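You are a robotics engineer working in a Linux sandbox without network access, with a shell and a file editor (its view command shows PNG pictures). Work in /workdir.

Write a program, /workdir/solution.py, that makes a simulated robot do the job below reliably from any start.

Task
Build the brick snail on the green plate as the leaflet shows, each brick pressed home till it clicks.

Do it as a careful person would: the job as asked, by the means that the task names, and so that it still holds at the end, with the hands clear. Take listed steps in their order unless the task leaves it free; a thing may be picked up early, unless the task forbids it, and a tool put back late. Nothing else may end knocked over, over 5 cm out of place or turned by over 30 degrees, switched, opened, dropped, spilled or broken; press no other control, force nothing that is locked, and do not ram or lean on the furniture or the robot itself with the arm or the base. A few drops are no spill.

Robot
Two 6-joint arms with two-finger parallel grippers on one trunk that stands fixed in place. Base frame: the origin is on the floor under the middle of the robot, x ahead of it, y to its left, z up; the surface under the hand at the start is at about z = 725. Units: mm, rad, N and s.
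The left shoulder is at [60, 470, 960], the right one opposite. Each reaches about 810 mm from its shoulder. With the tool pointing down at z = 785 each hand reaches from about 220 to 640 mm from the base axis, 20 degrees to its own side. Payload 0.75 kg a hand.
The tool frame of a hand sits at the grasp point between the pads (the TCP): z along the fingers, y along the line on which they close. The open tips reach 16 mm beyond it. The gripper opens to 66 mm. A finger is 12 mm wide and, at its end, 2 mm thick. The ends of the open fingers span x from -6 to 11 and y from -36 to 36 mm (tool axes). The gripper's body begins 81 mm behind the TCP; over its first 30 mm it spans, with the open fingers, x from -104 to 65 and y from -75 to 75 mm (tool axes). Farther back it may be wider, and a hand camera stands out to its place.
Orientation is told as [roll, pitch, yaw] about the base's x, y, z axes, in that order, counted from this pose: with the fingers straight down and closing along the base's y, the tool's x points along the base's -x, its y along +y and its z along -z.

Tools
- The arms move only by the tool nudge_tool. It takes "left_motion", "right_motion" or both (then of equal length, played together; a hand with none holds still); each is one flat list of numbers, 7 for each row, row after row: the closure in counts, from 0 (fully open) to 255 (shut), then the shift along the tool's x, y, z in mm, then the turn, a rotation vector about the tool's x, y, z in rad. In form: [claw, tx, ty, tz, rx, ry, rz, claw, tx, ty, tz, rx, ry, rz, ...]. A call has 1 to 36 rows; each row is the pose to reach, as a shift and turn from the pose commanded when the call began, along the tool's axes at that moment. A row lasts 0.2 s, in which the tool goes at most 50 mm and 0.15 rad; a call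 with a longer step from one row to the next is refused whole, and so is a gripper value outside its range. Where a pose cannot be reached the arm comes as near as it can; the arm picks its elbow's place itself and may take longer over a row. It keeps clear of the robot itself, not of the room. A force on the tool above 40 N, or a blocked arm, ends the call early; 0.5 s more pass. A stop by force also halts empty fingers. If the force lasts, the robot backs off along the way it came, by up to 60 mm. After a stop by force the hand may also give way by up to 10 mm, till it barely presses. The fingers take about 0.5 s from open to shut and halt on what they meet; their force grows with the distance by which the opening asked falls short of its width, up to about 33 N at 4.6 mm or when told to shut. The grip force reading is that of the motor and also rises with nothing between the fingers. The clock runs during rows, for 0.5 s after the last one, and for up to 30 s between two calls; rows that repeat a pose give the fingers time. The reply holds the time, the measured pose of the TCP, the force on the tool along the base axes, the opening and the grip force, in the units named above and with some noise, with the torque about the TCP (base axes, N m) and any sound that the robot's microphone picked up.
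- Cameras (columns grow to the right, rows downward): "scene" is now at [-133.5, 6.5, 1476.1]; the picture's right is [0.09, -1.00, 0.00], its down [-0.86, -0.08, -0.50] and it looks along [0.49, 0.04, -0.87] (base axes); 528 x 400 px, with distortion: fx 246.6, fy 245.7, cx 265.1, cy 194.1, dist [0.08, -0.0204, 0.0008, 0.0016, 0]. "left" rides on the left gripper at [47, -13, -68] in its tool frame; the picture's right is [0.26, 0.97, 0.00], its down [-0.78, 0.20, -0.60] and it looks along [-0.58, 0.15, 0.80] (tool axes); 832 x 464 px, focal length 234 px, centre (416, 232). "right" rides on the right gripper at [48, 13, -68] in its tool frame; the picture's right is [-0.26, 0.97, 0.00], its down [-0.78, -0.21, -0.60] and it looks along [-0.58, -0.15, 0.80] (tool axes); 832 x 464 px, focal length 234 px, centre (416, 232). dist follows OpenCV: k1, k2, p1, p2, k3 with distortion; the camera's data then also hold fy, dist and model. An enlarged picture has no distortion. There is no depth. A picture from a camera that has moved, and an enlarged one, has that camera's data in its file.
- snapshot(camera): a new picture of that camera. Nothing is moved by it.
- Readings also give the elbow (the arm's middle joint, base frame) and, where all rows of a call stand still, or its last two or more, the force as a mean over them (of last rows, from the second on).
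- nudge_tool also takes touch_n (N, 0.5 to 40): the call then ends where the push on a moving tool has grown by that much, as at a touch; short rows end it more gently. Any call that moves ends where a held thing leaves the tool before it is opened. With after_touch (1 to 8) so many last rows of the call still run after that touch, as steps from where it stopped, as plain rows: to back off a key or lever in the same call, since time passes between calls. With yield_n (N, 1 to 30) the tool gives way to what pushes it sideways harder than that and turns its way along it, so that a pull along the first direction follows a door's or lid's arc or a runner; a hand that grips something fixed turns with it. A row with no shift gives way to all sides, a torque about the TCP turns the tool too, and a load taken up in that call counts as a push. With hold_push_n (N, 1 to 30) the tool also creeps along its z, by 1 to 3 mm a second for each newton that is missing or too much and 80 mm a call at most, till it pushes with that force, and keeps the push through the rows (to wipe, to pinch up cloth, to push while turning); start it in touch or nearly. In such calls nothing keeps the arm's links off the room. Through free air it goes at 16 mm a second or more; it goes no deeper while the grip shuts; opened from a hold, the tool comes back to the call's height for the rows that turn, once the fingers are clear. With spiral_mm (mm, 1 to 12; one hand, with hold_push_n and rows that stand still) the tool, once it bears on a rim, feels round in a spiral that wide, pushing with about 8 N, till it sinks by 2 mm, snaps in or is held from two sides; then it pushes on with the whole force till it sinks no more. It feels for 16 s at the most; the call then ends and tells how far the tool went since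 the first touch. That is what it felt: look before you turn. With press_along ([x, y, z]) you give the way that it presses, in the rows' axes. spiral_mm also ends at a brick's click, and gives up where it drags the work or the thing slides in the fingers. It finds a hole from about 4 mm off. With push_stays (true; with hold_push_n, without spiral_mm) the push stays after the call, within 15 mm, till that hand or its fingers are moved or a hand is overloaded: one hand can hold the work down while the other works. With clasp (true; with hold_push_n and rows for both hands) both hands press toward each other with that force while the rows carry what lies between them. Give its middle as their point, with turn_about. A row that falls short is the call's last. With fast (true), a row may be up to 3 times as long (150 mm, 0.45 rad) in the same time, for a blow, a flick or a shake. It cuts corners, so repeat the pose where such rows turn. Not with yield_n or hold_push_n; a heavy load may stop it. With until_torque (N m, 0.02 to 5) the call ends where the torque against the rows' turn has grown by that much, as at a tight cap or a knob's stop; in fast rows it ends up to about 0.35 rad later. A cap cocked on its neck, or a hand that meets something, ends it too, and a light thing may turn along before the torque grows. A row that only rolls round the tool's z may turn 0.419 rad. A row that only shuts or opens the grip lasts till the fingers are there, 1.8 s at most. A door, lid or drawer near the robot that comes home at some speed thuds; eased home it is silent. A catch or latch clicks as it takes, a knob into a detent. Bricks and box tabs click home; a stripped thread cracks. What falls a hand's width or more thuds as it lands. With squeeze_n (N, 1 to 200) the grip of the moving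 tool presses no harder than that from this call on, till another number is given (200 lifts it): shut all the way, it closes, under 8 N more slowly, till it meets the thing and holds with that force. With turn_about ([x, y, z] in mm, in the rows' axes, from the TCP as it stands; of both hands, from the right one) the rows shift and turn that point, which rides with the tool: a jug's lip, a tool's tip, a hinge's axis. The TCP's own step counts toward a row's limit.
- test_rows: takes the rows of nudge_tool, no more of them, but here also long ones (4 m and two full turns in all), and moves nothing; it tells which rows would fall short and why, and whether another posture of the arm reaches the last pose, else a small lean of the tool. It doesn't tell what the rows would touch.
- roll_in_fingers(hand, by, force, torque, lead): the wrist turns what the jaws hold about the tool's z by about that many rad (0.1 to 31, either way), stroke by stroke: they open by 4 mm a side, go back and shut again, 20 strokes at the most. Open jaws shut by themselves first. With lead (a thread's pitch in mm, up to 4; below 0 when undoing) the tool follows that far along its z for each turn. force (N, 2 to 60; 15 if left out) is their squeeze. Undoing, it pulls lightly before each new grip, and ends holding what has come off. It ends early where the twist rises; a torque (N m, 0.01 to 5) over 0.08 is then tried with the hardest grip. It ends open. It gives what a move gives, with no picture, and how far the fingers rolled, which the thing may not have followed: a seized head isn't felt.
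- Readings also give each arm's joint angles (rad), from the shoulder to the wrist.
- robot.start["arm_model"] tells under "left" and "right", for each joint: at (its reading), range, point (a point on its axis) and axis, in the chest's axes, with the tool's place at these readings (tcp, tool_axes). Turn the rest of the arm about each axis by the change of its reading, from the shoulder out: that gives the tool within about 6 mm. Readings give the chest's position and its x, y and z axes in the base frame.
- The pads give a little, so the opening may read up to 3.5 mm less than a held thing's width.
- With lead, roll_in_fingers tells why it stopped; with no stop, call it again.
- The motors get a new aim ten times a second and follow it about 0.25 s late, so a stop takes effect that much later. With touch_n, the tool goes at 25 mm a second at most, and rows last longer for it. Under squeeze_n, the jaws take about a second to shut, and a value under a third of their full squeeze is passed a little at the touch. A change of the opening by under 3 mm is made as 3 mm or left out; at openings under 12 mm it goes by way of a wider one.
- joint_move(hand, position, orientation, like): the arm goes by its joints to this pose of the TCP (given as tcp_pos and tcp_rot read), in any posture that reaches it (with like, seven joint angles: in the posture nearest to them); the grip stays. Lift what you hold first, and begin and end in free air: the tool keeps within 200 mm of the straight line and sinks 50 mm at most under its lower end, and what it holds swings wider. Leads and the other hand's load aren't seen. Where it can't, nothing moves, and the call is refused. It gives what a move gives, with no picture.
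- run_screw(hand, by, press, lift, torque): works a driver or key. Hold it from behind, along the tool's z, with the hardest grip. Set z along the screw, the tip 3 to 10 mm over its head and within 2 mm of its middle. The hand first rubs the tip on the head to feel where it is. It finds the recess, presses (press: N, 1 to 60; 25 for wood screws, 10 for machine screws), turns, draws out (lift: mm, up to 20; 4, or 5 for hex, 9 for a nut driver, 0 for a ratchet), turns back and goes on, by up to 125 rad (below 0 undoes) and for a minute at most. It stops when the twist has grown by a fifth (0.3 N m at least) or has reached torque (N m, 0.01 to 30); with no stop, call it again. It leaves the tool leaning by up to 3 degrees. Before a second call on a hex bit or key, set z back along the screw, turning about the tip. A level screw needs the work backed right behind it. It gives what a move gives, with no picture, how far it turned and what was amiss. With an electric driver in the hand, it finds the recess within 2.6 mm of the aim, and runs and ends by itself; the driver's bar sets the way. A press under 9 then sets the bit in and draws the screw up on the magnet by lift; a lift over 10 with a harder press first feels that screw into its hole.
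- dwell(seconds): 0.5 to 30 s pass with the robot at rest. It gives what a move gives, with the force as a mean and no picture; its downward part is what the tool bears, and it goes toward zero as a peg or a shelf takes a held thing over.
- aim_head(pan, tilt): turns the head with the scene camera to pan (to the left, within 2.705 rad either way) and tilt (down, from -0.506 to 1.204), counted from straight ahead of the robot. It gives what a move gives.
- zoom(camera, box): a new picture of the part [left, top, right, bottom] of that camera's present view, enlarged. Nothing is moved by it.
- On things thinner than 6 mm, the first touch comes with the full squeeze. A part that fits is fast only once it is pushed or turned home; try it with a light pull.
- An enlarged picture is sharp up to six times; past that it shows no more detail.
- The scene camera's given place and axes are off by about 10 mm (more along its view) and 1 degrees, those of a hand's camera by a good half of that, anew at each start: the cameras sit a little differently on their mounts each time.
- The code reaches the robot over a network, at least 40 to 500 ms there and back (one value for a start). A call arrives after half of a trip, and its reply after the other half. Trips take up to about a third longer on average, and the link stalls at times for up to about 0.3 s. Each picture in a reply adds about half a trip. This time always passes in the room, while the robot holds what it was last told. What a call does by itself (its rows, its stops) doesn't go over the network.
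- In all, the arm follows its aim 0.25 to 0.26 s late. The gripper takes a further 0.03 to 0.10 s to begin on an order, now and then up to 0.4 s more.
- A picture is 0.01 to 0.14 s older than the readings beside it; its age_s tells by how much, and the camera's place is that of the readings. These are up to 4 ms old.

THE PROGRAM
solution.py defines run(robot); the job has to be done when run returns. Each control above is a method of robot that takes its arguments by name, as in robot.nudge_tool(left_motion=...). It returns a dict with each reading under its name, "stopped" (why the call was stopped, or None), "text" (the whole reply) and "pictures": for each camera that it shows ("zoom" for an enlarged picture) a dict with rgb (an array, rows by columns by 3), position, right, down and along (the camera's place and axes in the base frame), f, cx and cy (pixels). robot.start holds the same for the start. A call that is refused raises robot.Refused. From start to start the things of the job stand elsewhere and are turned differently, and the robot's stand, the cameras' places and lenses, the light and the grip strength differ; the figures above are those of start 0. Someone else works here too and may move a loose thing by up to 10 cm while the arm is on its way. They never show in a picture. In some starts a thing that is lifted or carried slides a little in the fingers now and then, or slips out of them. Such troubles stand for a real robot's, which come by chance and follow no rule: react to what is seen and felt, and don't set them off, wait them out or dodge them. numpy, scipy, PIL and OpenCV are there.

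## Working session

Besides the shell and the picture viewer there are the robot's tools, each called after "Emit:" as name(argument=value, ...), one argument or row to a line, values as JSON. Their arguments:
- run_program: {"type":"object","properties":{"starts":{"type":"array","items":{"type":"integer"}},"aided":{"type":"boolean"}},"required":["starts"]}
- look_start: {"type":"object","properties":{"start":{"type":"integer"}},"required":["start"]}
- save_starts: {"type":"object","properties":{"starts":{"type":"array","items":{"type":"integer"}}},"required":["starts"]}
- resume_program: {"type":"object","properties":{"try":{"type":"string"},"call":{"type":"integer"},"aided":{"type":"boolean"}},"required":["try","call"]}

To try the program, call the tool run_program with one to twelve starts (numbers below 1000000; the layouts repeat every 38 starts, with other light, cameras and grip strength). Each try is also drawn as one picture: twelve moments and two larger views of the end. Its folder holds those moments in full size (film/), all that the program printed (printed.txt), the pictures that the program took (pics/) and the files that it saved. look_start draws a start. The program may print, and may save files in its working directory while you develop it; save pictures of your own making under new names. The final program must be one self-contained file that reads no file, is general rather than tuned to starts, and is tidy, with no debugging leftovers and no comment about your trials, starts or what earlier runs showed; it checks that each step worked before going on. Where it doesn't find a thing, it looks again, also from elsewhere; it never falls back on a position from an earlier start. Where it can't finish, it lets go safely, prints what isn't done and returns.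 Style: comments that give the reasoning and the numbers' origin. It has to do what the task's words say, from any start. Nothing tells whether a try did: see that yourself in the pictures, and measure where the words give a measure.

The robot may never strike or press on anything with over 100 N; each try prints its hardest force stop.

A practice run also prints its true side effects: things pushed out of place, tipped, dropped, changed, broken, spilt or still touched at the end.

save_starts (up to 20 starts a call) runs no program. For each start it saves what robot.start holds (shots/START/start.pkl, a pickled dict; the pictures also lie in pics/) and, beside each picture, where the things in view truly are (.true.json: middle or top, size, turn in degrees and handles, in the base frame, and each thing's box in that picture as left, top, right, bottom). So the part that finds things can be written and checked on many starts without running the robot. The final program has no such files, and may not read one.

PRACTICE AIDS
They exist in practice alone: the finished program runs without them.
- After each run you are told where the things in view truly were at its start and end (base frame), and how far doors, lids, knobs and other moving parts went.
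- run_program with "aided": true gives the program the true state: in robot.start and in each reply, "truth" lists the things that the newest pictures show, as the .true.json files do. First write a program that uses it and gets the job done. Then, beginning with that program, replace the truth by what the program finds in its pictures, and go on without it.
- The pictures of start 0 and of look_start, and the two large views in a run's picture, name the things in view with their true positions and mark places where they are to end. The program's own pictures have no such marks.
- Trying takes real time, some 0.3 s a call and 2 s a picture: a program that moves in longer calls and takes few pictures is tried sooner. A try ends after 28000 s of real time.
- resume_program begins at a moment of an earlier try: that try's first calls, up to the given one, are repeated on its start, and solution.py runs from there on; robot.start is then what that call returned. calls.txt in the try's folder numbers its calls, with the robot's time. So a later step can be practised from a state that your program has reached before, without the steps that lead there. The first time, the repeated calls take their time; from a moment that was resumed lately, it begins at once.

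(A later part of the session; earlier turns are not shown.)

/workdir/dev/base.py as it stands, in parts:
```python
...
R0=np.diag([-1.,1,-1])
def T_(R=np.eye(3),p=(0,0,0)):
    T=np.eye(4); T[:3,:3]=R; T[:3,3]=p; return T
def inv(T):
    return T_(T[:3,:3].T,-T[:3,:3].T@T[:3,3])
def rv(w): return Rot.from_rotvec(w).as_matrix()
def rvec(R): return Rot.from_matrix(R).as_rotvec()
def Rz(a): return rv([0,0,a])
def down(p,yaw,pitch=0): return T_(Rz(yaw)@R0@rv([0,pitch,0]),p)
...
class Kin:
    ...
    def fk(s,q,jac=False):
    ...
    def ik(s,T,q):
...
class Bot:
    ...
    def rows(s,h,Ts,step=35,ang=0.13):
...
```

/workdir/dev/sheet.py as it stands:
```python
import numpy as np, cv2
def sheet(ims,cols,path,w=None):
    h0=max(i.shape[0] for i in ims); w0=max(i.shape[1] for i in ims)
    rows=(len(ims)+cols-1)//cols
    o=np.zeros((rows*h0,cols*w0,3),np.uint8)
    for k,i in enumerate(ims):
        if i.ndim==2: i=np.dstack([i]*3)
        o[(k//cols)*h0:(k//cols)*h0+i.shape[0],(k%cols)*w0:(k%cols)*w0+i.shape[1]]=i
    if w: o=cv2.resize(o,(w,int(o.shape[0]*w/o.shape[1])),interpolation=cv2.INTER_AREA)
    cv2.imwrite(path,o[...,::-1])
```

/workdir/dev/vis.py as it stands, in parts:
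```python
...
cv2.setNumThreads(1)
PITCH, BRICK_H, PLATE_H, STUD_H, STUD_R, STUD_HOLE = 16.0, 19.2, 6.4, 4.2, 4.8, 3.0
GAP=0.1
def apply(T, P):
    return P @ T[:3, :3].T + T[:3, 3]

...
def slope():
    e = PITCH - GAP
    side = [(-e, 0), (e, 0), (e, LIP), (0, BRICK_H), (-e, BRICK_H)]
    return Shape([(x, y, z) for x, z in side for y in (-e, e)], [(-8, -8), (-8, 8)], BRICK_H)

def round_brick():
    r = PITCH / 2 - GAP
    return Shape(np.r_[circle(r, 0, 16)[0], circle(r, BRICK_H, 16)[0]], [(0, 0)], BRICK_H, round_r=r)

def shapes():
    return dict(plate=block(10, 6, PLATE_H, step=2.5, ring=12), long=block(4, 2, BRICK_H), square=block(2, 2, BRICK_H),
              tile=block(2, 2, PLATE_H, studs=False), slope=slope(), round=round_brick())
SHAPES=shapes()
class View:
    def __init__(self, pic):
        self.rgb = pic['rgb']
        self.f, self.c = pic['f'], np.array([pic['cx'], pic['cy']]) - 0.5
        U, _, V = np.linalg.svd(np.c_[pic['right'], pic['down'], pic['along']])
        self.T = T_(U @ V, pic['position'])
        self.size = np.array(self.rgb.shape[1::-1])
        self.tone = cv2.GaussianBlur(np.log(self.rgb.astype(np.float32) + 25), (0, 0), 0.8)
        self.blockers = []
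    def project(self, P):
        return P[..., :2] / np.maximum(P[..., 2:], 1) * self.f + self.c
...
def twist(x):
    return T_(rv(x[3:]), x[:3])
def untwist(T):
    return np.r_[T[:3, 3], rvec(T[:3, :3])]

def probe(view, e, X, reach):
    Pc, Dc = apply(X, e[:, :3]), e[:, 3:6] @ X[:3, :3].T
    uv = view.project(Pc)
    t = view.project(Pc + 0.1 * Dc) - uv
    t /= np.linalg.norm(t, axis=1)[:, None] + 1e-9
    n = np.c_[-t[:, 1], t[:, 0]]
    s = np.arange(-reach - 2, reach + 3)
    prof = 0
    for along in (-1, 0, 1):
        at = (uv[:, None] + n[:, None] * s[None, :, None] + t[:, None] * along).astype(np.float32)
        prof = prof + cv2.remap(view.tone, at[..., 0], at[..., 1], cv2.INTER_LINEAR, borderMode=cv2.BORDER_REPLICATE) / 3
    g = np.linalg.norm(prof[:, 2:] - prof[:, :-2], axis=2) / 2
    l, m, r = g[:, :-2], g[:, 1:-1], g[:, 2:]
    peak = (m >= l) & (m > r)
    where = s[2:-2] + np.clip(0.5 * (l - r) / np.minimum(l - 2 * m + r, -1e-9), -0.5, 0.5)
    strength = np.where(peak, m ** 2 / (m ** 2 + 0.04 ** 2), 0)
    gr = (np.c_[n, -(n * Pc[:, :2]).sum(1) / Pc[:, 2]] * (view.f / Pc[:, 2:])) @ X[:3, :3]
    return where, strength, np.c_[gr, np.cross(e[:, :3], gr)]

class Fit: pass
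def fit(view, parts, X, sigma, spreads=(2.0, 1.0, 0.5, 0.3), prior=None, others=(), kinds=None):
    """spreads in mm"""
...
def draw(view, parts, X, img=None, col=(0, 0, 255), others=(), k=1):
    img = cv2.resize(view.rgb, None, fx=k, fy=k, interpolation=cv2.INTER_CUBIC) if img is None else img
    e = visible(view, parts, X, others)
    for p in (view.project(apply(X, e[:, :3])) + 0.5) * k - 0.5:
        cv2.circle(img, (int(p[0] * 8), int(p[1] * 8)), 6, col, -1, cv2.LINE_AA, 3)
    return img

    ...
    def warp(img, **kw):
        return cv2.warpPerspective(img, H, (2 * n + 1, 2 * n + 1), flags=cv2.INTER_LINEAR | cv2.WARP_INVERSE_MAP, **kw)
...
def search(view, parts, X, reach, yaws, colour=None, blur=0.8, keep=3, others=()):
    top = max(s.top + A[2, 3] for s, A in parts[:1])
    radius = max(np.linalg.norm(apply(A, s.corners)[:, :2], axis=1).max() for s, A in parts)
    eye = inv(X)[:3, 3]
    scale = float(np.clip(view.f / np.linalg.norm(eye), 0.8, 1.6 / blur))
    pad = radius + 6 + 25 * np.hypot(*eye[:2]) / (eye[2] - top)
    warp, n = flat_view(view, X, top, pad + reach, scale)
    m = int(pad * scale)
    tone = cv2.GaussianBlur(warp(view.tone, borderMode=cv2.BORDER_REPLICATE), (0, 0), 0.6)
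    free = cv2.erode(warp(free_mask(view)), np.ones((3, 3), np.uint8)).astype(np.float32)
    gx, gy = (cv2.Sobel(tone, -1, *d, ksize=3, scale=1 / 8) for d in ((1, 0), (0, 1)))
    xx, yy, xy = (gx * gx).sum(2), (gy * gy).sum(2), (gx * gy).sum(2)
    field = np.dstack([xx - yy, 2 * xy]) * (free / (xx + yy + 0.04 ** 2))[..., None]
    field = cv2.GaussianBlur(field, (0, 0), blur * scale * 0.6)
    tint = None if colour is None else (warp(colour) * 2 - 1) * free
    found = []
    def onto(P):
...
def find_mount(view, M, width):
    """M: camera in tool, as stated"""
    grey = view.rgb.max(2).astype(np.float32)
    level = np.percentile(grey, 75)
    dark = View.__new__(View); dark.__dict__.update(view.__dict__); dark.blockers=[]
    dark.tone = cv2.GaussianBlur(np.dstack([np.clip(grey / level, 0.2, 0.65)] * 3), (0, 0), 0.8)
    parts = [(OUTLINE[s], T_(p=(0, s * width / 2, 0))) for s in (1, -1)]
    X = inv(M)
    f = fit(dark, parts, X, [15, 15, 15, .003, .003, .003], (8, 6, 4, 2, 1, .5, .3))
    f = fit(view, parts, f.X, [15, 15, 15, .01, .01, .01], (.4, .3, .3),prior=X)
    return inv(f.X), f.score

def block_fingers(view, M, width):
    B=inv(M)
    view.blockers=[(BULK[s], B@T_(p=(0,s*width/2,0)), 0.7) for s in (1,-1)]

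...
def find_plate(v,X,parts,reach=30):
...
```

```bash
cd /workdir; python3 - <<'E'
import re
s=open('dev/vis.py').read()
s=s.replace("self.tone = cv2.GaussianBlur(np.log(self.rgb.astype(np.float32) + 25), (0, 0), 0.8)","self.tone = cv2.GaussianBlur(self.rgb.astype(np.float32), (0, 0), 0.8)")
s=s.replace("""    strength = np.where(peak, m ** 2 / (m ** 2 + 0.04 ** 2), 0)""","""    contrast = m / (prof[:, 2:-2].mean(2) + 30)
    strength = np.where(peak, contrast ** 2 / (contrast ** 2 + 0.04 ** 2), 0)""")
s=s.replace("""    tone = cv2.GaussianBlur(warp(view.tone, borderMode=cv2.BORDER_REPLICATE), (0, 0), 0.6)""","""    tone = cv2.GaussianBlur(np.log(warp(view.tone, borderMode=cv2.BORDER_REPLICATE) + 30), (0, 0), 0.6)""")
s=s.replace("np.clip(grey / level, 0.2, 0.65)]","200 * np.clip(grey / level, 0.2, 0.65)]")
s+='''
def hue_masks(rgb):
    c = cv2.GaussianBlur(rgb.astype(np.float32), (0, 0), 0.8)
    r, g, b = c[..., 0], c[..., 1], c[..., 2]
    sat = (r - b) / (r + 10)
    hue = (g - b) / np.maximum(r - b, 1)
    up = lambda v, lo, hi: np.clip((v - lo) / (hi - lo), 0, 1)
    level = np.percentile(c.max(2), 70)
    return dict(yellow=up(sat, 0.5, 0.7) * up(hue, 0.45, 0.55), orange=up(sat, 0.4, 0.6) * up(hue, 0.12, 0.2) * up(hue, 0.55, 0.45),
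                red=up(sat, 0.25, 0.45) * up(hue, 0.2, 0.12), black=up(c.max(2) / level, 0.5, 0.3))
KIND={'yellow two-by-four brick':('long','yellow'),'red two-by-four brick':('long','red'),'orange two-by-two sloped brick':('slope','orange'),
 'red two-by-two building tile':('tile','red'),'yellow two-by-two brick':('square','yellow'),'black round brick':('round','black')}
'''
open('dev/vis.py','w').write(s)
E
cat > dev/t4.py <<'E'
import sys,pickle,time; sys.path.insert(0,'dev')
from sheet import *
import vis
from vis import *
from base import *
np.set_printoptions(suppress=True,linewidth=200)
ims=[];keep=[]
for s in (1,5,13):
    L=pickle.load(open(f'runs/004_start{s}/log.pkl','rb'))
    TR=[l for l in L if l['kind']=='pic'][0]['truth']
    pl=[t for t in TR if 'plate' in t['name']][0]
    W=T_(Rz(np.radians(pl['yaw'])),[*pl['centre'][:2],725])
    for h in ('left','right'):
        P=[l for l in L if l['kind']=='pic' and l['cam']==h]
        M0=T_(*( (np.array([[0.256,0.967,0],[-0.776,0.206,-0.597],[-0.577,0.153,0.802]]).T,[47.8,-10.1,-68.4]) if h=='left' else (np.array([[-0.256,0.967,0],[-0.776,-0.206,-0.597],[-0.577,-0.153,0.802]]).T,[47.7,10.2,-67.4])))
        U,_,V=np.linalg.svd(M0[:3,:3]); M0[:3,:3]=U@V
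        Ms=[find_mount(View(l['pic']),M0,66) for l in (P[0],P[1],P[6],P[8])]
        print(s,h,[np.round(untwist(inv(M0)@M)[:3],1) for M,sc in Ms])
        M=Ms[0][0]
        v=View(P[0]['pic']); block_fingers(v,M,66)
        f=find_plate(v,inv(v.T)@W,[(SHAPES['plate'],np.eye(4))]); Ct=W@inv(f.X); E=inv(v.T)@Ct
        for l in P[:5]:
            v=View(l['pic']); block_fingers(v,M,66); f=find_plate(v,inv(v.T@E)@W,[(SHAPES['plate'],np.eye(4))]); print('  plate',round(f.score,2),np.round(untwist(inv(W)@v.T@E@f.X)*[1,1,1,57,57,57],1))
            keep.append(('plate',l['pic'],M,f.X))
        for l in P[5:]:
            v=View(l['pic']); block_fingers(v,M,66)
            C=v.T@E
            t=min([t for t in TR if t['name']==l['tag']],key=lambda t:np.linalg.norm(np.array(t['centre'][:2])-l['r'][h+'_tcp_pos'][:2]))
            kind,col=KIND[t['name']]; parts=[(SHAPES[kind],np.eye(4))]
            B=T_(Rz(np.radians(t['yaw'])),[*t['centre'][:2],t['foot_top_z'][0]])
            t0=time.time()
            yaws=np.radians(np.arange(-6,7,3)) if kind!='slope' else np.radians(np.arange(0,360,5))
            cand=search(v,parts,inv(C)@B,20,yaws if kind!='round' else [0],hue_masks(v.rgb)[col],blur=1.2,keep=2)
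            fs=[fit(v,parts,Y,[8,8,8,.04,.04,.1],(1.5,1,.7,.5,.3,.2)) for sc,Y in cand]
            f=max(fs,key=lambda f:f.score)
            print('  ',kind,'z' if l['box'] else ' ',round(cand[0][0],2),round(f.score,2),f.count,np.round(untwist(inv(B)@C@f.X)*[1,1,1,57,57,57],1),round(time.time()-t0,2))
            if l['box']:
                keep.append((kind,l['pic'],M,f.X))
                c=v.project(apply(f.X,np.array([[0,0,15.]])))[0].astype(int); im=cv2.copyMakeBorder(draw(v,parts,f.X),200,200,200,200,0)
                ims.append(im[c[1]+200-150:c[1]+200+150,c[0]+200-130:c[0]+200+130])
pickle.dump(keep,open('dev/keep.pkl','wb'))
sheet(ims,6,'pics/a.png')
E
python3 dev/t4.py > /tmp/o.txt; head -75 /tmp/o.txt
```

```text
1 left [array([-1.7, -0.1,  2.1]), array([-1.7, -0.1,  2. ]), array([-1.7,  0.1,  1.7]), array([-1.7,  0.1,  1.8])]
  plate 0.64 [-0.  0.  0.  0.  0.  0.]
  plate 0.6 [-8.1  2.9 -0.1 -0.6  0.7 -0.2]
  plate 0.54 [-11.4   9.6  -3.1  -1.3   2.2  -0. ]
  plate 0.56 [-1.4 -0.1 -0.4  0.1 -1.3 -0.2]
  plate 0.72 [ 6.3  2.   0.5  1.5 -0.5 -0.1]
   long   1.09 0.76 395 [-8.4 -9.8  0.2 -2.1  0.3 -0.4] 0.1
   long z 1.04 0.75 393 [-8.2 -8.7  0.1 -2.3  0.5 -0.6] 0.11
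   long   1.05 0.76 395 [-8.6 -7.  -0.5 -1.4  0.5 -0.6] 0.09
   long z 1.04 0.71 447 [-8.2 -6.3 -0.2 -1.4  0.7 -0.5] 0.11
   slope   0.88 0.67 212 [-8.7 -7.8  1.8 -1.  -0.8 -0.8] 0.29
   slope z 0.94 0.6 212 [-7.3 -6.4  0.4 -1.2 -2.1 -0.6] 0.33
   square   0.62 0.53 241 [12.4  7.6  0.5  1.6  0.1 -0.4] 0.08
   square z 0.76 0.73 241 [12.3  6.6 -0.9  2.5 -0.6 -0.6] 0.09
   round   1.01 0.71 112 [ 2.3 -1.3 -6.  -0.2 -0.1 -0. ] 0.05
   round z 1.15 0.72 111 [ 2.8 -1.3 -3.4 -0.1 -0.2  0. ] 0.06
   round   1.1 0.78 110 [ 6.4 -1.  -5.3 -0.2 -0.3 -0. ] 0.05
   round z 1.13 0.76 111 [ 6.3 -1.2 -2.9 -0.2 -0.5 -0. ] 0.05
1 right [array([2.2, 1. , 5.5]), array([2.2, 1.1, 5.5]), array([-1.3,  4.4, -5.5]), array([2.2, 1.4, 5.2])]
  plate 0.53 [ 0.  0. -0.  0.  0. -0.]
  plate 0.62 [ 3.3  3.9  1.  -1.6 -1.8  0.5]
  plate 0.59 [ 5.5  8.4  2.3 -0.9 -3.5  0.5]
  plate 0.57 [-1.6  1.6  0.5 -0.3  0.4  0.6]
  plate 0.52 [-5.5  1.5  0.2  1.4  1.1  0.5]
   long   1.01 0.49 350 [-6.4 -4.4  0.5  0.5 -1.5  1.3] 0.13
   long z 1.08 0.7 393 [-5.7 -5.6  1.2  1.3  2.3  1.2] 0.15
   slope   1.05 0.54 196 [-1.6  9.1  1.9  0.5 -1.3  2.3] 0.44
   slope z 1.1 0.61 192 [-4.   7.6  1.4  1.6 -1.7  1.7] 0.45
   tile   1.32 0.69 113 [-2.5  9.2 -0.5  0.3  1.8  1.4] 0.1
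   tile z 1.33 0.89 113 [-4.9  7.1 -0.5  1.4 -1.6  1.6] 0.11
   square   1.02 0.73 241 [ 1.1 -9.6  1.  -0.6  2.4  1.3] 0.12
   square z 1.08 0.8 241 [ 3.8 -7.7  1.2 -2.   2.2  1.2] 0.13
5 left [array([-4.8, -2.2, -0.9]), array([-4.8, -2.1, -1. ]), array([-4.7, -2. , -1.2]), array([-4.7, -1.9, -1.3])]
  plate 0.54 [-0.  -0.   0.  -0.3 -0.1 -0. ]
  plate 0.55 [10.  -2.6 -0.2  1.2 -2.8  0.2]
  plate 0.54 [14.1 -7.6  4.6  1.3 -3.9 -0.3]
  plate 0.56 [ 0.  -1.3  1.  -1.1 -0.4 -0. ]
  plate 0.68 [-5.2 -5.1  4.8 -1.9  1.2  0.1]
   long   0.74 0.5 395 [ 6.5 13.6  0.   2.7  2.8 -0.9] 0.09
   long z 0.86 0.7 391 [ 7.6 11.   3.   4.2  1.7 -0.5] 0.1
   long   0.98 0.63 395 [ 1.3  5.2  2.4  0.7  0.2 -0.8] 0.09
   long z 0.99 0.72 395 [ 0.8  4.4  2.6  0.2  1.3 -0.8] 0.11
   slope   0.92 0.6 212 [-5.   4.8  5.3  0.6  0.7 -0.5] 0.29
   slope z 1.03 0.56 212 [-2.9  4.8  4.9  0.9  0.1 -0.5] 0.32
   square   0.7 0.56 241 [ -8.9 -11.7   2.9  -2.3  -1.3  -0.7] 0.08
   square z 0.83 0.69 241 [-10.  -10.    2.5  -3.8  -1.3  -0.4] 0.09
   round   1.04 0.73 111 [-2.7  5.1 -4.6 -0.6  0.9  0. ] 0.05
   round z 1.15 0.66 111 [-1.5  4.  -1.1 -0.8  0.9  0. ] 0.06
   round   1.13 0.77 111 [-10.3   5.8  -4.5  -0.4   1.2   0. ] 0.05
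   round z 1.18 0.76 111 [-8.5  4.9 -0.8 -0.9  1.8 -0. ] 0.06
5 right [array([-2.8,  5.4,  1.2]), array([-2.8,  5.5,  1.1]), array([-2.7,  5.7,  0.9]), array([-2.7,  5.7,  1. ])]
  plate 0.6 [-0.  0. -0.  0.  0. -0.]
  plate 0.71 [ 0.7  2.2  0.3 -0.5 -1.1  0.1]
  plate 0.72 [ 0.7  4.2  0.9  0.5 -1.5  0.1]
  plate 0.63 [ 0.4  1.3 -0.1 -0.7  0.2  0.2]
  plate 0.54 [-1.8  0.2 -1.8 -1.2  1.2  0.2]
   long   1.05 0.73 395 [-5.9  1.3 -0.3 -0.1  0.9 -0.3] 0.1
   long z 1.13 0.76 394 [-5.6  0.9 -0.2  1.1  0.3 -0.7] 0.12
   slope   1.09 0.64 192 [-5.3  2.5 -0.9  0.3 -0.6  1. ] 0.32
   slope z 1.14 0.6 192 [-5.   1.8 -0.5  1.  -0.9  0.5] 0.33
   tile   1.32 0.72 113 [-5.7  2.7 -1.9  0.1  1.9 -0.4] 0.08
   tile z 1.36 0.95 113 [-5.5  2.  -1.2  0.7  0.2 -0.2] 0.08
   square   1.07 0.77 241 [ 5.7 -1.9 -0.9 -0.  -0.2  0.4] 0.09
   square z 1.14 0.82 241 [ 5.8 -1.  -0.6 -1.  -0.3  0.2] 0.11
13 left [array([-5.2,  1.8,  2.5]), array([-5.2,  1.8,  2.6]), array([-5.2,  2.1,  2.2]), array([-5.2,  2.2,  2.1])]
  plate 0.52 [ 0.   0.  -0.   0.1 -0.  -0. ]
  plate 0.5 [ 0.4  4.1 -0.7  1.5  1.9 -0.5]
  plate 0.52 [ 3.7  6.4 -1.1  2.4  3.1 -0.3]
  plate 0.46 [ 0.3 -0.5 -0.8  0.3 -1.6 -0.3]
  plate 0.61 [ 0.7 -3.   2.  -0.4 -2.7 -0.2]
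   long   1.06 0.56 395 [-0.6  6.6 -1.1  0.2 -0.9 -2.3] 0.1
   long z 1.14 0.75 395 [-0.5  5.3  0.3  0.1  2.1 -2.2] 0.11
   long   0.85 0.54 395 [ 4.2 -8.1 -3.6  0.2 -3.9 -1.9] 0.1
   long z 0.98 0.68 391 [ 1.  -6.9 -0.1  0.4 -3.5 -2. ] 0.12
   slope   1.08 0.63 192 [ 0.3 -1.6 -0.8  0.4 -0.9 -0.8] 0.31
```

View /workdir/pics/a.png

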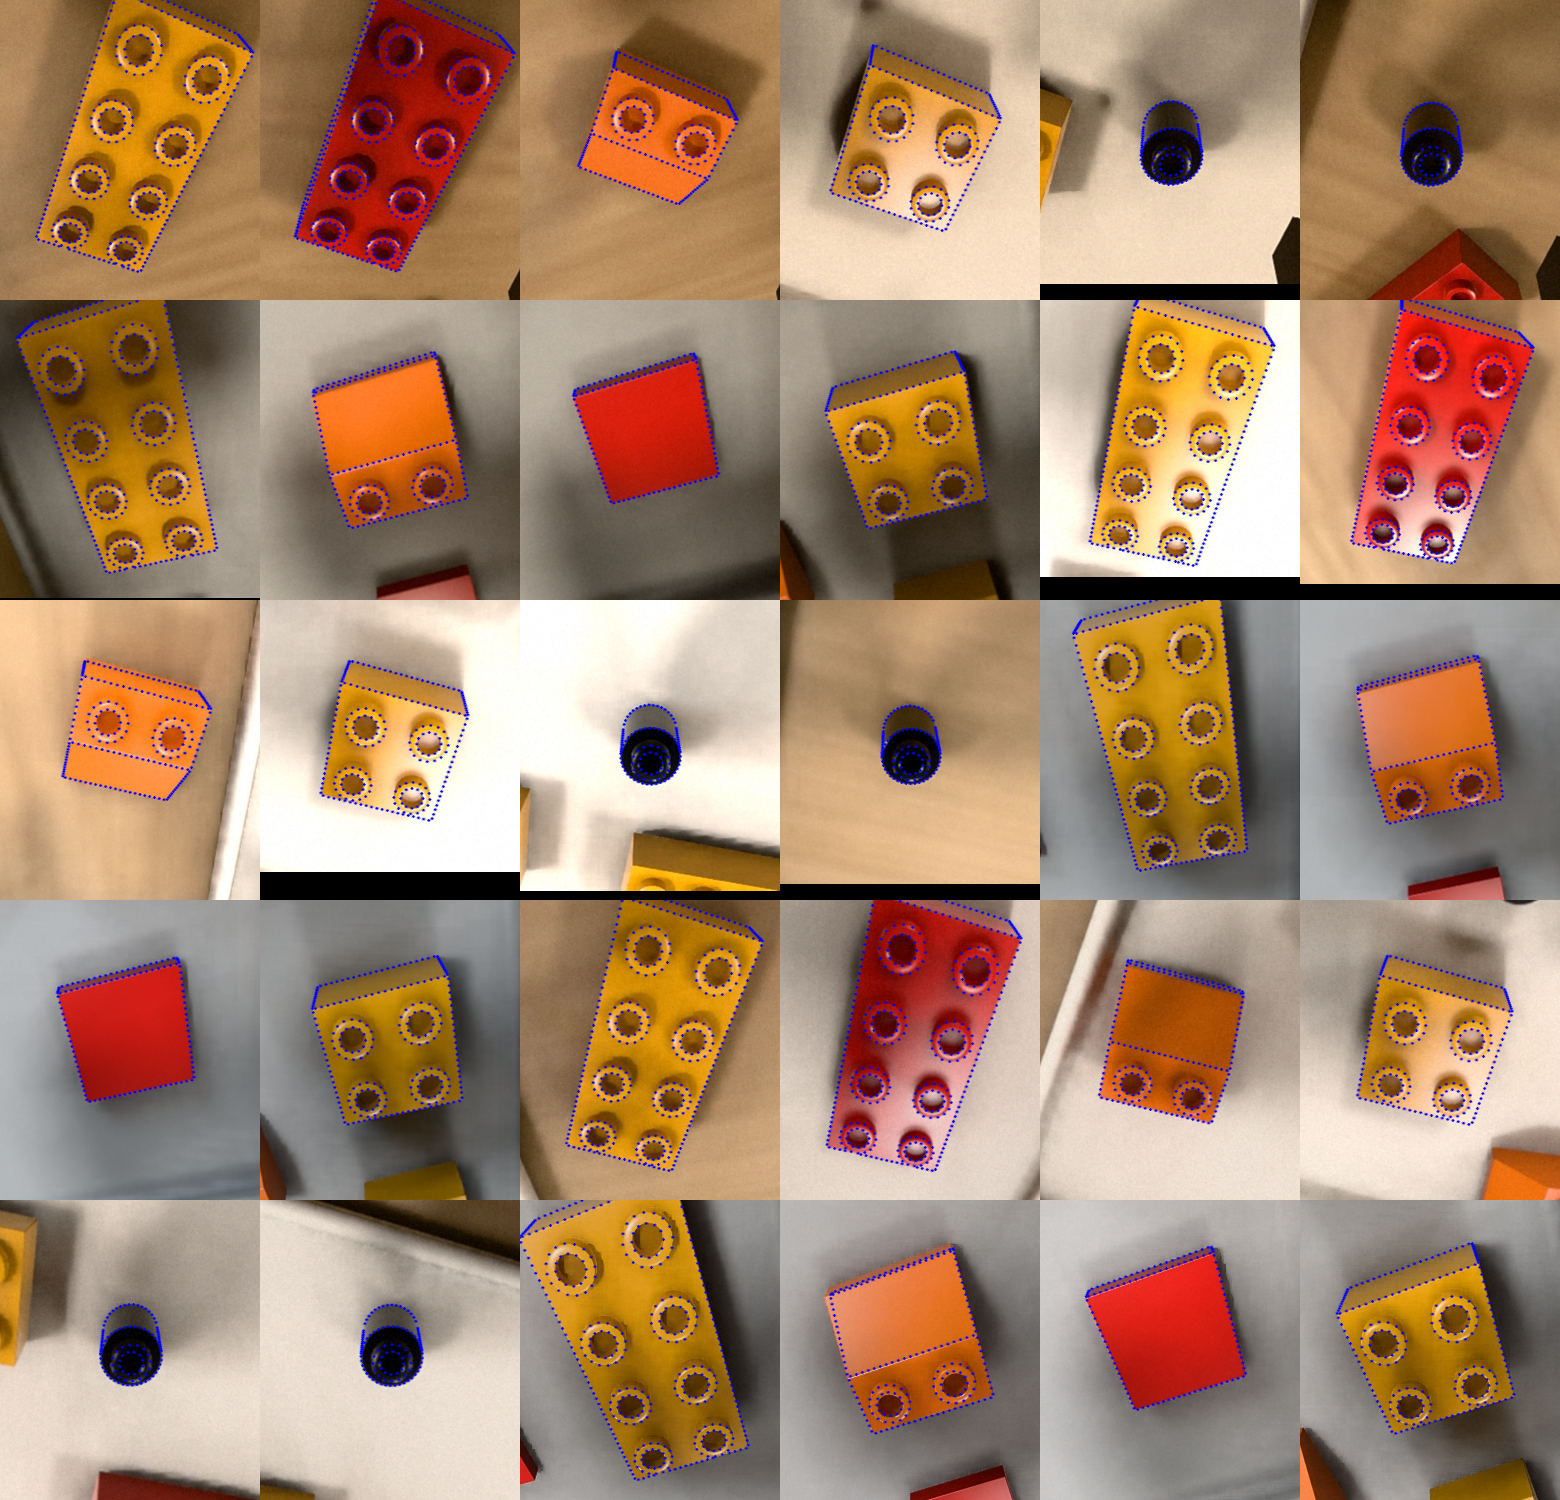

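```bash
cd /workdir; cat > dev/t5.py <<'E'
import sys,pickle,time; sys.path.insert(0,'dev')
import vis
from vis import *
from base import *
np.set_printoptions(suppress=True,linewidth=200)
K=pickle.load(open('dev/keep.pkl','rb'))
D=[]
for kind,pic,M,X in K:
    v=View(pic); block_fingers(v,M,66); D.append([kind,v,X])
def score(kinds,upd=False):
    S=vis.shapes(); out=[]
    for d in D:
        kind,v,X=d
        if kind not in kinds: continue
        f=fit(v,[(S[kind],np.eye(4))],X,[8,8,8,.1,.1,.1],(.6,.4,.3,.3,.2,.15,.15,.15))
        out.append(f.score)
        if upd: d[2]=f.X
    return np.mean(out)
for rep in range(2):
  for name,vals,kinds in (('LIP',[3,3.5,4,4.5,5,5.5,6.4],['slope']),('STUD_R',[4.6,4.7,4.8,4.9,5.0],['long','square']),('STUD_HOLE',[2.7,2.8,2.9,3,3.1,3.2],['long','square']),('STUD_H',[3.4,3.7,4,4.2,4.4,4.6],['long','square']),('GAP',[0,.05,.1,.15,.2,.3],['long','square']),('BRICK_H',[18.5,19.2,20],['long','square','slope']),('PLATE_H',[5.8,6.1,6.4,6.7],['tile'])):
    sc=[]
    old=getattr(vis,name)
    for x in vals: setattr(vis,name,x); sc.append(score(kinds))
    setattr(vis,name,vals[int(np.argmax(sc))] if name not in('BRICK_H','PLATE_H') else old); print(name,vals,np.round(sc,3)); score(kinds,True)
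for name,vals in (('STUD_R',[4.6,4.7,4.8,4.9,5.0]),('STUD_HOLE',[2.7,2.8,2.9,3,3.1,3.2]),('STUD_H',[3.4,3.7,4,4.2,4.4,4.6]),('GAP',[0,.1,.2,.3])):
    old=getattr(vis,name);sc=[]
    for x in vals: setattr(vis,name,x); sc.append(score(['plate']))
    setattr(vis,name,old);print('plate',name,vals,np.round(sc,3))
E
python3 dev/t5.py
cat > dev/t6.py <<'E'
import sys,pickle,time; sys.path.insert(0,'dev')
from base import *
np.set_printoptions(suppress=True,linewidth=200)
for s in (1,3,11):
    L=pickle.load(open(f'runs/005_start{s}/log.pkl','rb'))
    st=pickle.load(open(f'shots/{s}/start.pkl','rb'))
    for h in ('left','right'):
        k=Kin(st,h); E=[];Tq=[]
        for l in L:
            if l['kind']=='move':
                r=l['r']; qr=np.array(r[h+'_joint angles'])[J]
                if abs(r[h+'_tcp_pos'][1])>200: continue
                qc=k.ik(l['cmd'][h],qr); F,Jc=k.fk(qr,True)
                tau=Jc.T@np.r_[np.array(r[h+'_wrist_force'])/1000,r[h+'_ft_torque']]
                E.append(qr-qc);Tq.append(tau)
        E=np.array(E);Tq=np.array(Tq)
        print(s,h,len(E),'K',np.round([np.polyfit(E[:,j],Tq[:,j],1)[0] for j in range(6)],1),'corr',np.round([np.corrcoef(E[:,j],Tq[:,j])[0,1] for j in range(6)],2),'tau range',np.round(Tq.min(0),2),np.round(Tq.max(0),2))
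E
python3 dev/t6.py
```

```text
LIP [3, 3.5, 4, 4.5, 5, 5.5, 6.4] [0.529 0.543 0.544 0.549 0.555 0.603 0.673]
STUD_R [4.6, 4.7, 4.8, 4.9, 5.0] [0.719 0.72  0.676 0.621 0.576]
STUD_HOLE [2.7, 2.8, 2.9, 3, 3.1, 3.2] [0.639 0.689 0.726 0.72  0.681 0.637]
STUD_H [3.4, 3.7, 4, 4.2, 4.4, 4.6] [0.622 0.67  0.71  0.726 0.731 0.724]
GAP [0, 0.05, 0.1, 0.15, 0.2, 0.3] [0.689 0.712 0.731 0.741 0.746 0.731]
BRICK_H [18.5, 19.2, 20] [0.73  0.735 0.721]
PLATE_H [5.8, 6.1, 6.4, 6.7] [0.95  0.955 0.947 0.923]
LIP [3, 3.5, 4, 4.5, 5, 5.5, 6.4] [0.605 0.611 0.618 0.625 0.615 0.633 0.707]
STUD_R [4.6, 4.7, 4.8, 4.9, 5.0] [0.752 0.746 0.693 0.634 0.593]
STUD_HOLE [2.7, 2.8, 2.9, 3, 3.1, 3.2] [0.653 0.712 0.751 0.736 0.681 0.63 ]
STUD_H [3.4, 3.7, 4, 4.2, 4.4, 4.6] [0.66  0.709 0.744 0.754 0.751 0.735]
GAP [0, 0.05, 0.1, 0.15, 0.2, 0.3] [0.672 0.702 0.725 0.744 0.754 0.754]
BRICK_H [18.5, 19.2, 20] [0.74  0.742 0.726]
PLATE_H [5.8, 6.1, 6.4, 6.7] [0.952 0.957 0.947 0.924]
plate STUD_R [4.6, 4.7, 4.8, 4.9, 5.0] [0.618 0.626 0.628 0.625 0.615]
plate STUD_HOLE [2.7, 2.8, 2.9, 3, 3.1, 3.2] [0.639 0.633 0.618 0.598 0.575 0.554]
plate STUD_H [3.4, 3.7, 4, 4.2, 4.4, 4.6] [0.604 0.611 0.614 0.618 0.619 0.62 ]
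plate GAP [0, 0.1, 0.2, 0.3] [0.607 0.613 0.618 0.619]
1 left 21 K [182.1  41.4  -2.1   5.3  68.7   1.4] corr [ 0.66  0.63 -0.01  0.09  0.4   0.15] tau range [-0.75 -1.49 -1.54 -0.18 -1.01 -0.06] [0.64 1.85 3.04 0.22 2.23 0.05]
1 right 21 K [ 10.7  30.5 199.1  13.6  28.4   1.9] corr [0.07 0.5  0.59 0.24 0.12 0.2 ] tau range [-0.33 -1.37 -2.02 -0.18 -1.4  -0.05] [0.73 2.5  2.69 0.31 1.74 0.04]
3 left 21 K [ 4.9 30.8 69.   2.1 30.8  1.3] corr [0.05 0.42 0.37 0.06 0.17 0.11] tau range [-0.44 -1.74 -3.   -0.18 -2.41 -0.04] [0.47 2.56 3.31 0.15 2.36 0.05]
3 right 21 K [-0.8 27.4 99.7 10.1 81.6  0.4] corr [-0.01  0.29  0.37  0.33  0.32  0.08] tau range [-0.35 -1.95 -3.44 -0.09 -2.68 -0.05] [0.5  2.39 3.58 0.15 2.44 0.02]
11 left 21 K [ 38.7  29.5  77.6  -5.7 107.7  -0.1] corr [ 0.3   0.43  0.25 -0.15  0.51 -0.01] tau range [-0.55 -1.8  -2.79 -0.19 -2.27 -0.05] [0.69 2.14 3.2  0.18 2.38 0.05]
11 right 21 K [ 42.7  44.  131.1   5.   69.8   3.8] corr [0.27 0.57 0.37 0.08 0.29 0.22] tau range [-0.51 -1.29 -1.57 -0.26 -0.68 -0.08] [0.79 2.39 3.19 0.28 1.95 0.05]
```

```bash
cd /workdir; sed -i 's/= 16.0, 19.2, 6.4, 4.2, 4.8, 3.0/= 16.0, 19.2, 6.4, 4.3, 4.7, 2.9/; s/^GAP=0.1/GAP=0.2/; s/^LIP=3.6/LIP=6.4/' dev/vis.py
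cat > dev/t7.py <<'E'
import sys,pickle,time; sys.path.insert(0,'dev')
import vis
from vis import *
from base import *
from scipy.optimize import least_squares
np.set_printoptions(suppress=True,linewidth=200)
K=pickle.load(open('dev/keep.pkl','rb'))
D=[]
for kind,pic,M,X in K:
    v=View(pic); block_fingers(v,M,66); D.append([kind,v,X])
def score(kinds,S):
    return np.mean([fit(v,[(S,np.eye(4))],X,[8,8,8,.1,.1,.1],(1,.6,.4,.3,.3,.2,.15,.15,.15)).score for kind,v,X in D if kind in kinds])
for x in (5.8,6.1,6.4,6.7,7,7.5,8): vis.LIP=x; print(x,round(score(['slope'],vis.slope()),3),end='; ')
print()
for x in (0,.2,.4,.6): vis.GAP=x; print(x,round(score(['round'],vis.round_brick()),3),end='; ')
print(); vis.GAP=.2
i=0
for s in (1,5,13):
    L=pickle.load(open(f'runs/004_start{s}/log.pkl','rb'))
    st=pickle.load(open(f'shots/{s}/start.pkl','rb'))
    TR=[l for l in L if l['kind']=='pic'][0]['truth']
    for h in ('left','right'):
        k=Kin(st,h); obs=[]
        M0=T_(*( (np.array([[0.256,0.967,0],[-0.776,0.206,-0.597],[-0.577,0.153,0.802]]).T,[47.8,-10.1,-68.4]) if h=='left' else (np.array([[-0.256,0.967,0],[-0.776,-0.206,-0.597],[-0.577,-0.153,0.802]]).T,[47.7,10.2,-67.4])))
        U,_,V=np.linalg.svd(M0[:3,:3]); M0[:3,:3]=U@V
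        for l in [l for l in L if l['kind']=='pic' and l['cam']==h and (l['box'] or l['tag']=='plate')]:
            kind,pic,M,X=K[i]; v=D[i][1]; i+=1
            f=fit(v,[(SHAPES[kind],np.eye(4))],X,[8,8,8,.1,.1,.1],(1,1,.6,.4,.3,.3,.2,.15,.15,.15) if kind!='plate' else (1,.5,.3,.3))
            t=min([t for t in TR if l['tag'] in t['name']],key=lambda t:np.linalg.norm(np.array(t['centre'][:2])-l['r'][h+'_tcp_pos'][:2]))
            B=T_(Rz(np.radians(t['yaw'])),[*t['centre'][:2],t['foot_top_z'][0]])
            q=k.ik(v.T@inv(M0),np.array(l['r'][h+'_joint angles'])[J])
            if kind=='slope':
                Y=v.T@f.X; a=np.round(rvec(B[:3,:3].T@Y[:3,:3])[2]/(np.pi/2)); B=B@T_(Rz(a*np.pi/2)); print('slope turn',a,end=' ')
            obs.append((kind,q,M@f.X,B))
        def res(x,show=False):
            out=[]
            for kind,q,Y,B in obs:
                F,Jc=k.fk(q,True); lever=-Jc[2]/500
                dq=x[:6]+np.r_[0,x[6]*lever[1],x[7]*lever[2],0,0,0]
                e=untwist(inv(B)@k.fk(q+dq)@T_(rv([x[8],x[9],0]))@Y)
                if show: print('    ',kind,np.round(e*[1,1,1,57.3,57.3,57.3],1))
                out.append(e/np.array([1,1,1,.005,.005,.01])/{'plate':1,'long':2,'round':np.array([3,3,3,100,100,1000])}.get(kind,3))
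            return np.r_[np.concatenate(out),x[:6]/.05,x[6:8]/PF,x[8:]/PR]
        for PF,PR in ((1e-5,1e-5),(.02,1e-5),(1e-5,.02),(.02,.02)):
            r=least_squares(res,np.zeros(10)); print(s,h,round(r.cost,1),np.round(r.x*1e3))
        res(r.x,s==1)
E
python3 dev/t7.py
```

```text
5.8 0.649; 6.1 0.674; 6.4 0.701; 6.7 0.722; 7 0.734; 7.5 0.728; 8 0.683; 
0 0.668; 0.2 0.668; 0.4 0.68; 0.6 0.693; 
slope turn -0.0 1 left 53.5 [ 18. -17.  28.  -3. -43. 125.   0.   0.  -0.   0.]
1 left 53.3 [ 18. -22.  29.  -3. -44. 125.   4.  -2.  -0.   0.]
1 left 48.3 [ 18. -19.  33.  -2. -51. 124.   0.   0.  -7.   4.]
1 left 47.8 [ 18. -26.  34.  -2. -52. 124.   6.  -0.  -7.   4.]
     plate [ 1.4  0.5  0.4 -0.2  0.4 -0. ]
     plate [ 1.6 -1.7  1.   0.2 -0.1 -0.1]
     plate [ 0.6 -2.5 -1.4  0.6  1.  -0.1]
     plate [-1.6  3.3 -0.7 -0.4 -0.8 -0.3]
     plate [-0.9  1.4  0.5 -0.3  0.2 -0.1]
     long [ 4.3 -3.2  1.1  0.7  0.1 -0.5]
     long [ 1.1 -0.9  0.5  0.6  0.  -0.5]
     slope [ 5.  -3.2  1.6  0.8 -0.3 -0.7]
     square [-1.2  1.   0.5 -0.4 -0.4 -0.7]
     round [-3.2 -2.7 -1.7 -0.2  0.1 -0.1]
     round [-2.6 -1.4 -1.9 -0.3  0.5 -0. ]
slope turn 0.0 1 right 28.6 [-19.  -6.   4.  31.  27. -31.   0.   0.   0.  -0.]
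1 right 27.0 [-19.  -9.  -4.  31.  25. -31.   2.  19.   0.  -0.]
1 right 28.3 [-20.  -6.   3.  32.  28. -32.   0.   0.   0.  -2.]
1 right 26.6 [-20.  -9.  -5.  32.  27. -32.   2.  19.   0.  -2.]
     plate [ 1.5 -0.7 -0.8  0.3  0.2 -0.2]
     plate [-0.4  2.   0.3 -0.6 -0.2  0. ]
     plate [-2.5  1.9  0.5 -0.3 -0.4 -0.1]
     plate [ 0.8  0.6 -0.1 -0.1  0.4 -0. ]
     plate [ 1.6 -2.2 -0.   0.3  0.1 -0. ]
     long [ 3.1 -3.   0.6  0.3  0.2  0.1]
     slope [-2.9 -3.   0.6  0.2  0.6  0.1]
     tile [-2.7 -3.2 -0.3  0.5  0.1  0.4]
     square [ 3.1  2.9  0.7 -0.2 -0.1 -0.1]
slope turn 0.0 5 left 85.5 [-13.  21. -48.   8.  86. -26.  -0.  -0.  -0.   0.]
5 left 82.3 [-13.  23. -38.   8.  93. -26.   2. -32.  -0.   0.]
5 left 61.8 [-11.  15. -37.   3.  73. -23.  -0.  -0.  -3.  17.]
5 left 60.4 [-11.  15. -31.   3.  77. -23.   2. -21.  -3.  16.]
slope turn -0.0 5 right 19.5 [ -1.  -8.  12.  -5.   4. -15.   0.   0.   0.  -0.]
5 right 19.3 [ -1. -12.  14.  -5.   5. -15.   4.  -4.   0.  -0.]
5 right 19.1 [ -1.  -9.  12.  -3.   4. -16.   0.  -0.   2.  -0.]
5 right 18.9 [ -1. -13.  15.  -3.   4. -16.   4.  -6.   2.  -0.]
slope turn 0.0 13 left 74.2 [-22. -14.  19.  50.   5. -56.   0.   0.  -0.  -0.]
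13 left 71.6 [-22. -19.  12.  50.   1. -56.   2.  24.  -0.   0.]
13 left 69.4 [-23. -15.  22.  55.   2. -59.   0.   0.  -8.  -1.]
13 left 67.3 [-23. -21.  17.  54.  -3. -58.   3.  20.  -7.   0.]
slope turn 0.0 13 right 37.9 [-20. -19.  22.  71.  -4. -21.   0.   0.  -0.   0.]
13 right 37.4 [-20. -23.  21.  71.  -5. -21.   3.   6.  -0.   0.]
13 right 36.0 [-19. -20.  23.  67.  -4. -18.   0.   0.  -4.   3.]
13 right 35.0 [-19. -24.  19.  66.  -7. -18.   3.  12.  -4.   4.]
```

```bash
cd /workdir; sed -i 's/^LIP=6.4/LIP=7.2/' dev/vis.py; cat > dev/core.py <<'E'
import numpy as np, cv2, pickle, time
from scipy.optimize import least_squares
from base import *
from vis import *
np.set_printoptions(suppress=True,linewidth=200,precision=3)
TABLE=725.0
BAND = np.array([2.5, 16, 4, 3, 4, 2]) * 1e-3
def wrap(a): return (a+np.pi)%(2*np.pi)-np.pi
def split(R):
    z=-R[:,2]; ax=np.array([-z[1],z[0],0.0]); n=np.linalg.norm(ax)
    lean=ax/n*np.arctan2(n,z[2]) if n>1e-9 else ax
    Y=rv(-lean)@R@R0
    return lean,np.arctan2(Y[1,0],Y[0,0])
def up(T,h): return T_(p=(0,0,h))@T
def fmt(T): return np.round(untwist(T)*[1,1,1,57.3,57.3,57.3],1)

class Arm:
    def __init__(s,rig,name):
        s.rig,s.name=rig,name; st=rig.robot.start
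        s.kin=Kin(st,name); s.shoulder=s.kin.pt[1]
        s.offset=np.zeros(6); s.lag=np.zeros(6); s.claw=0; s.sights=[]
        s.q=s.kin.at.copy(); s.update(st)
        s.stated=inv(s.read)@View(st['pictures'][name]).T; s.mount=s.stated
    def update(s,r):
        s.read=pose(r,s.name); s.q=s.kin.ik(s.read,np.array(r[s.name+'_joint angles'])[J])
        s.width=r[s.name+'_gripper_width']; s.force=np.array(r[s.name+'_wrist_force'])
    @property
    def pose(s): return s.kin.fk(s.q+s.offset)
    def azimuth(s,T): return np.arctan2(*(T[:2,3]-s.shoulder[:2])[::-1])
    def line(s,A,B,step,turn):
        (la,ya),(lb,yb)=split(A[:3,:3]),split(B[:3,:3])
        ya=s.azimuth(A)+wrap(ya-s.azimuth(A)); yb=s.azimuth(B)+wrap(yb-s.azimuth(B))
        d=B[:3,3]-A[:3,3]
        n=int(max(1,np.ceil(np.linalg.norm(d)/step),np.ceil((abs(yb-ya)+np.linalg.norm(lb-la))/turn)))
        return [T_(rv(la+(lb-la)*t)@Rz(ya+(yb-ya)*t)@R0,A[:3,3]+d*t) for t in np.arange(1,n+1)/n]
    def send(s,rows,**kw):
        r=s.rig.call('nudge_tool',**{s.name+'_motion':[float(v) for row in rows for v in row]},**kw)
        return r
    def go(s,*goals,step=35,turn=0.12,hold=1,**kw):
        path=[]; A=s.pose
        for G in goals: path+=s.line(A,G,step,turn); A=G
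        while path:
            part,path=path[:30],path[30:]
            q,cmd=s.q.copy(),s.q-s.lag; C=inv(s.kin.fk(cmd)); rows=[]; last=np.eye(4)
            for T in part:
                qn=s.kin.ik(T,q+s.offset)-s.offset
                moves=np.abs(qn-q)>0.0012
                cmd=np.where(moves,qn+BAND*np.sign(qn-q),cmd); q=np.where(moves,qn,q)
                X=C@s.kin.fk(cmd); d=untwist(inv(last)@X)
                n=int(np.ceil(max(np.linalg.norm(d[:3])/48,np.linalg.norm(d[3:])/0.145,1e-6)))
                rows+=[[s.claw,*untwist(last@twist(d*i/n))] for i in range(1,n+1)]; last=X
            q0,lag0=s.q.copy(),s.lag.copy()
            r=s.send(rows+rows[-1:]*(hold if not path else 0),**kw)
            s.lag=np.clip(s.q-cmd,-BAND,BAND)
            s.rig.log.append(dict(kind='go',arm=s.name,q0=q0,lag0=lag0,cmd=cmd,want=q,q=s.q.copy(),n=len(rows)))
            if r['stopped']: return r
        return r
    def settle(s,G,tol=0.6,ztol=1.5,rtol=0.012,tries=5,point=(0,0,16),**kw):
        for i in range(tries):
            P=s.pose; e=apply(P,np.array(point))-apply(G,np.array(point)); w=rvec(P[:3,:3]@G[:3,:3].T)
            if i: print('     settle',i,np.round(e,1),np.round(np.degrees(w),1))
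            if np.hypot(*e[:2])<tol and abs(e[2])<ztol and np.abs(w).max()<rtol: return True
            s.go(G,**kw)
        return False
    def grip(s,width,n=1,**kw):
        s.claw=int(np.clip(round(255*(1-width/65.8)),0,255))
        return s.send([[s.claw,0,0,0,0,0,0]]*n,**kw)
    def look(s,centre=None,radius=None,tag=''):
        box=None
        if centre is not None:
            c=apply(inv(s.pose@s.mount),np.array(centre,float)); u=c[:2]/c[2]*233.9+[416,232]
            h=min(232,radius*233.9/c[2]); w=h*832/464
            u=np.clip(u,[w,h],[832-w,464-h]); box=[float(v) for v in (u[0]-w,u[1]-h,u[0]+w,u[1]+h)]
        v=s.rig.picture(s.name,box,tag)
        s.q=s.kin.ik(v.T@inv(s.stated),s.q)
        block_fingers(v,s.mount,s.width); v.T=s.pose@s.mount
        return v
    def learn(s,X,B,sigma):
        s.sights.append((s.q.copy(),s.mount@X,B,np.array(sigma)))
        def res(x):
            return np.concatenate([untwist(inv(B)@s.kin.fk(q+x)@Y)/sg for q,Y,B,sg in s.sights]+[x/[.015,.015,.025,.04,.04,.06]])
        s.offset=least_squares(res,s.offset,x_scale=0.02).x

class Rig:
    def __init__(s,robot):
        s.robot=robot; s.log=[]; s.arms={}; s.n=0; s.truth=robot.start.get('truth')
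        s.arms={h:Arm(s,h) for h in ('left','right')}
    def call(s,name,**kw):
        r=getattr(s.robot,name)(**kw); s.n+=1
        if 'left_tcp_pos' in r:
            for a in s.arms.values(): a.update(r)
            s.r=r
        if r.get('truth'): s.truth=r['truth']
        if r['stopped']: print('  STOP',r['stopped'])
        extra=[l for l in r['text'].split('\n') if not l.startswith(('left_','right_','chest','head pan','clock','left joints','right joints')) and 'times; it has' not in l]
        if extra and name!='test_rows' and name!='snapshot': print('  TEXT',s.n,extra)
        return r
    def picture(s,cam,box,tag=''):
        r=s.call('snapshot',camera=cam) if box is None else s.call('zoom',camera=cam,box=box)
        return View(list(r['pictures'].values())[0])
    def save(s): pickle.dump(s.log,open('log.pkl','wb'))
def save_img(name,img): cv2.imwrite(name,img[...,::-1])
E
cat > dev/exp1.py <<'E'
from core import *
I=np.eye(4)
def truthT(t): return T_(Rz(np.radians(t['yaw'])),[*t['centre'][:2],t['foot_top_z'][0]])
def setup(robot):
    rig=Rig(robot); L,R=rig.arms['left'],rig.arms['right']
    L.go(down([300,480,1000],0)); R.go(down([300,-480,1000],0))
    rig.call('aim_head',pan=0,tilt=0.95); rig.picture('scene',None); rig.TR=rig.truth
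    rig.W=truthT([t for t in rig.TR if 'plate' in t['name']][0])
    rig.parts=[(SHAPES['plate'],I)]
    return rig
def calibrate(rig,a):
    W=rig.W; P=W[:3,3]+[0,0,120]; d=P[:2]-a.shoulder[:2]; n=np.linalg.norm(d); P[:2]=a.shoulder[:2]+d*min(1,540/n)
    a.go(down(P,np.arctan2(d[1],d[0])))
    v=a.look(); a.mount,sc=find_mount(v,a.stated,a.width); v=a.look()
    f=find_plate(v,inv(v.T)@W,rig.parts); a.learn(f.X,W,[8,8,1,.005,.005,.02])
    print('calib',a.name,round(sc,2),round(f.score,2),fmt(inv(a.stated)@a.mount),a.offset)
def grip_T(tipz,flip=0,x=0,pitch=0):
    return T_(Rz(flip),(x,0,tipz))@T_(R0@rv([0,pitch,0]))@T_(p=(0,0,-16))
def pick(rig,a,B,kind,col,G,**kw):
    parts=[(SHAPES[kind],I)]
    a.claw=0
    a.go(up(B@G,110),up(B@G,45))
    v=a.look(apply(B,np.array([0,0,15.])),55)
    c=search(v,parts,inv(v.T)@B,20,np.radians(np.arange(-6,7,3)) if kind!='round' else [0],hue_masks(v.rgb)[col],blur=1.2,keep=1)
    f=fit(v,parts,c[0][1],[8,8,4,.02,.02,.1],(1.5,1,.7,.5,.3,.2,.2))
    print('pick look',round(f.score,2),fmt(inv(B)@v.T@f.X)); B=v.T@f.X
    a.go(up(B@G,12),step=20); a.settle(B@G,tol=1.5,ztol=1.0,rtol=0.02)
    H=inv(a.pose)@B
    r=a.grip(0,**kw); print('grip',a.width,r[a.name+'_finger_force'],fmt(inv(B@G)@a.pose),a.force)
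    a.go(up(a.pose,50),step=20)
    v=a.look([*apply(a.pose@inv(G),np.array([0,0,12.]))],50)
    c=search(v,parts,inv(a.mount)@inv(G),6,[0],hue_masks(v.rgb)[col],blur=1,keep=1)
    f=fit(v,parts,c[0][1],[4,2,3,.03,.1,.03],(1.5,1,.7,.5,.3,.2,.2)); H=a.mount@f.X
    print('in hand',round(f.score,2),fmt(G@H),a.width); save_img(f'hand{rig.n}.png',draw(v,parts,f.X))
    return H
def look_place(rig,a,H,kind,A,first=False):
    v=a.look(); parts=[(SHAPES[kind],I)]
    f=fit(v,parts,inv(a.mount)@H,[2,2,2,.03,.05,.03],(1,.7,.5,.3,.3)); H2=a.mount@f.X
    v.blockers.append((SHAPES[kind],f.X,2.5))
    X=inv(v.T)@rig.W
    if first:
        c=search(v,rig.parts,X,12,np.radians([-2,0,2]),None,blur=1,keep=1); X=c[0][1]
    g=fit(v,rig.parts,X,[5,5,5,.03,.03,.03],(2,1.5,1,.7,.5,.3,.3)); W=v.T@g.X
    rel=inv(g.X@A)@f.X
    print('  look',rig.n,round(f.score,2),round(g.score,2),g.count,'slip',fmt(inv(H)@H2),'plate',fmt(inv(rig.W)@W),'REL',fmt(rel)); rig.W=W
    img=draw(v,rig.parts,g.X); v.blockers.pop(); save_img(f'place{rig.n}.png',draw(v,parts,f.X,img,(255,0,255)))
    return H2,rel
def approach(rig,a,H,kind,A,off=(0,0,0,0,0,0),gap=7):
    G=lambda h: rig.W@A@T_(p=(0,0,h))@twist(np.array(off,float))@inv(H)
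    a.go(up(a.pose,30),G(70),G(30))
    H,rel=look_place(rig,a,H,kind,A,True)
    a.go(G(gap+8),step=15); a.settle(G(gap))
    H,rel=look_place(rig,a,H,kind,A)
    return H
def report(rig,a,r):
    print('  after',round(r['clock'],1),'F',a.force,r[a.name+'_ft_torque'],'w',a.width)
E
cat > solution.py <<'E'
import sys; sys.path.insert(0,'/workdir/dev')
from exp1 import *
def run(robot):
    rig=setup(robot); a=rig.arms['right']; calibrate(rig,a)
    B=truthT([t for t in rig.TR if 'yellow two-by-four' in t['name']][0])
    H=pick(rig,a,B,'long','yellow',grip_T(7,np.pi))
    A=T_(p=(-32,0,6.4))
    if abs(wrap(split((rig.W@A@inv(H))[:3,:3])[1]-0.9))>1.6: A=A@T_(Rz(np.pi))
    H=approach(rig,a,H,'long',A)
    t=rig.r['clock']
    r=a.send([[255,0,0,0,0,0,0]]*3,hold_push_n=20,spiral_mm=4); report(rig,a,r); print(t,r['text']); print([k for k in r if not k.startswith(('left','right'))])
    H,rel=look_place(rig,a,H,'long',A)
    r=a.grip(42); report(rig,a,r)
    H,rel=look_place(rig,a,H,'long',A)
    a.go(up(a.pose,50))
    a.look(); print([t for t in rig.truth if 'plate' in t['name'] or 'four' in t['name']])
    rig.save()
    print('done')
E
```

```text
(no output)
```

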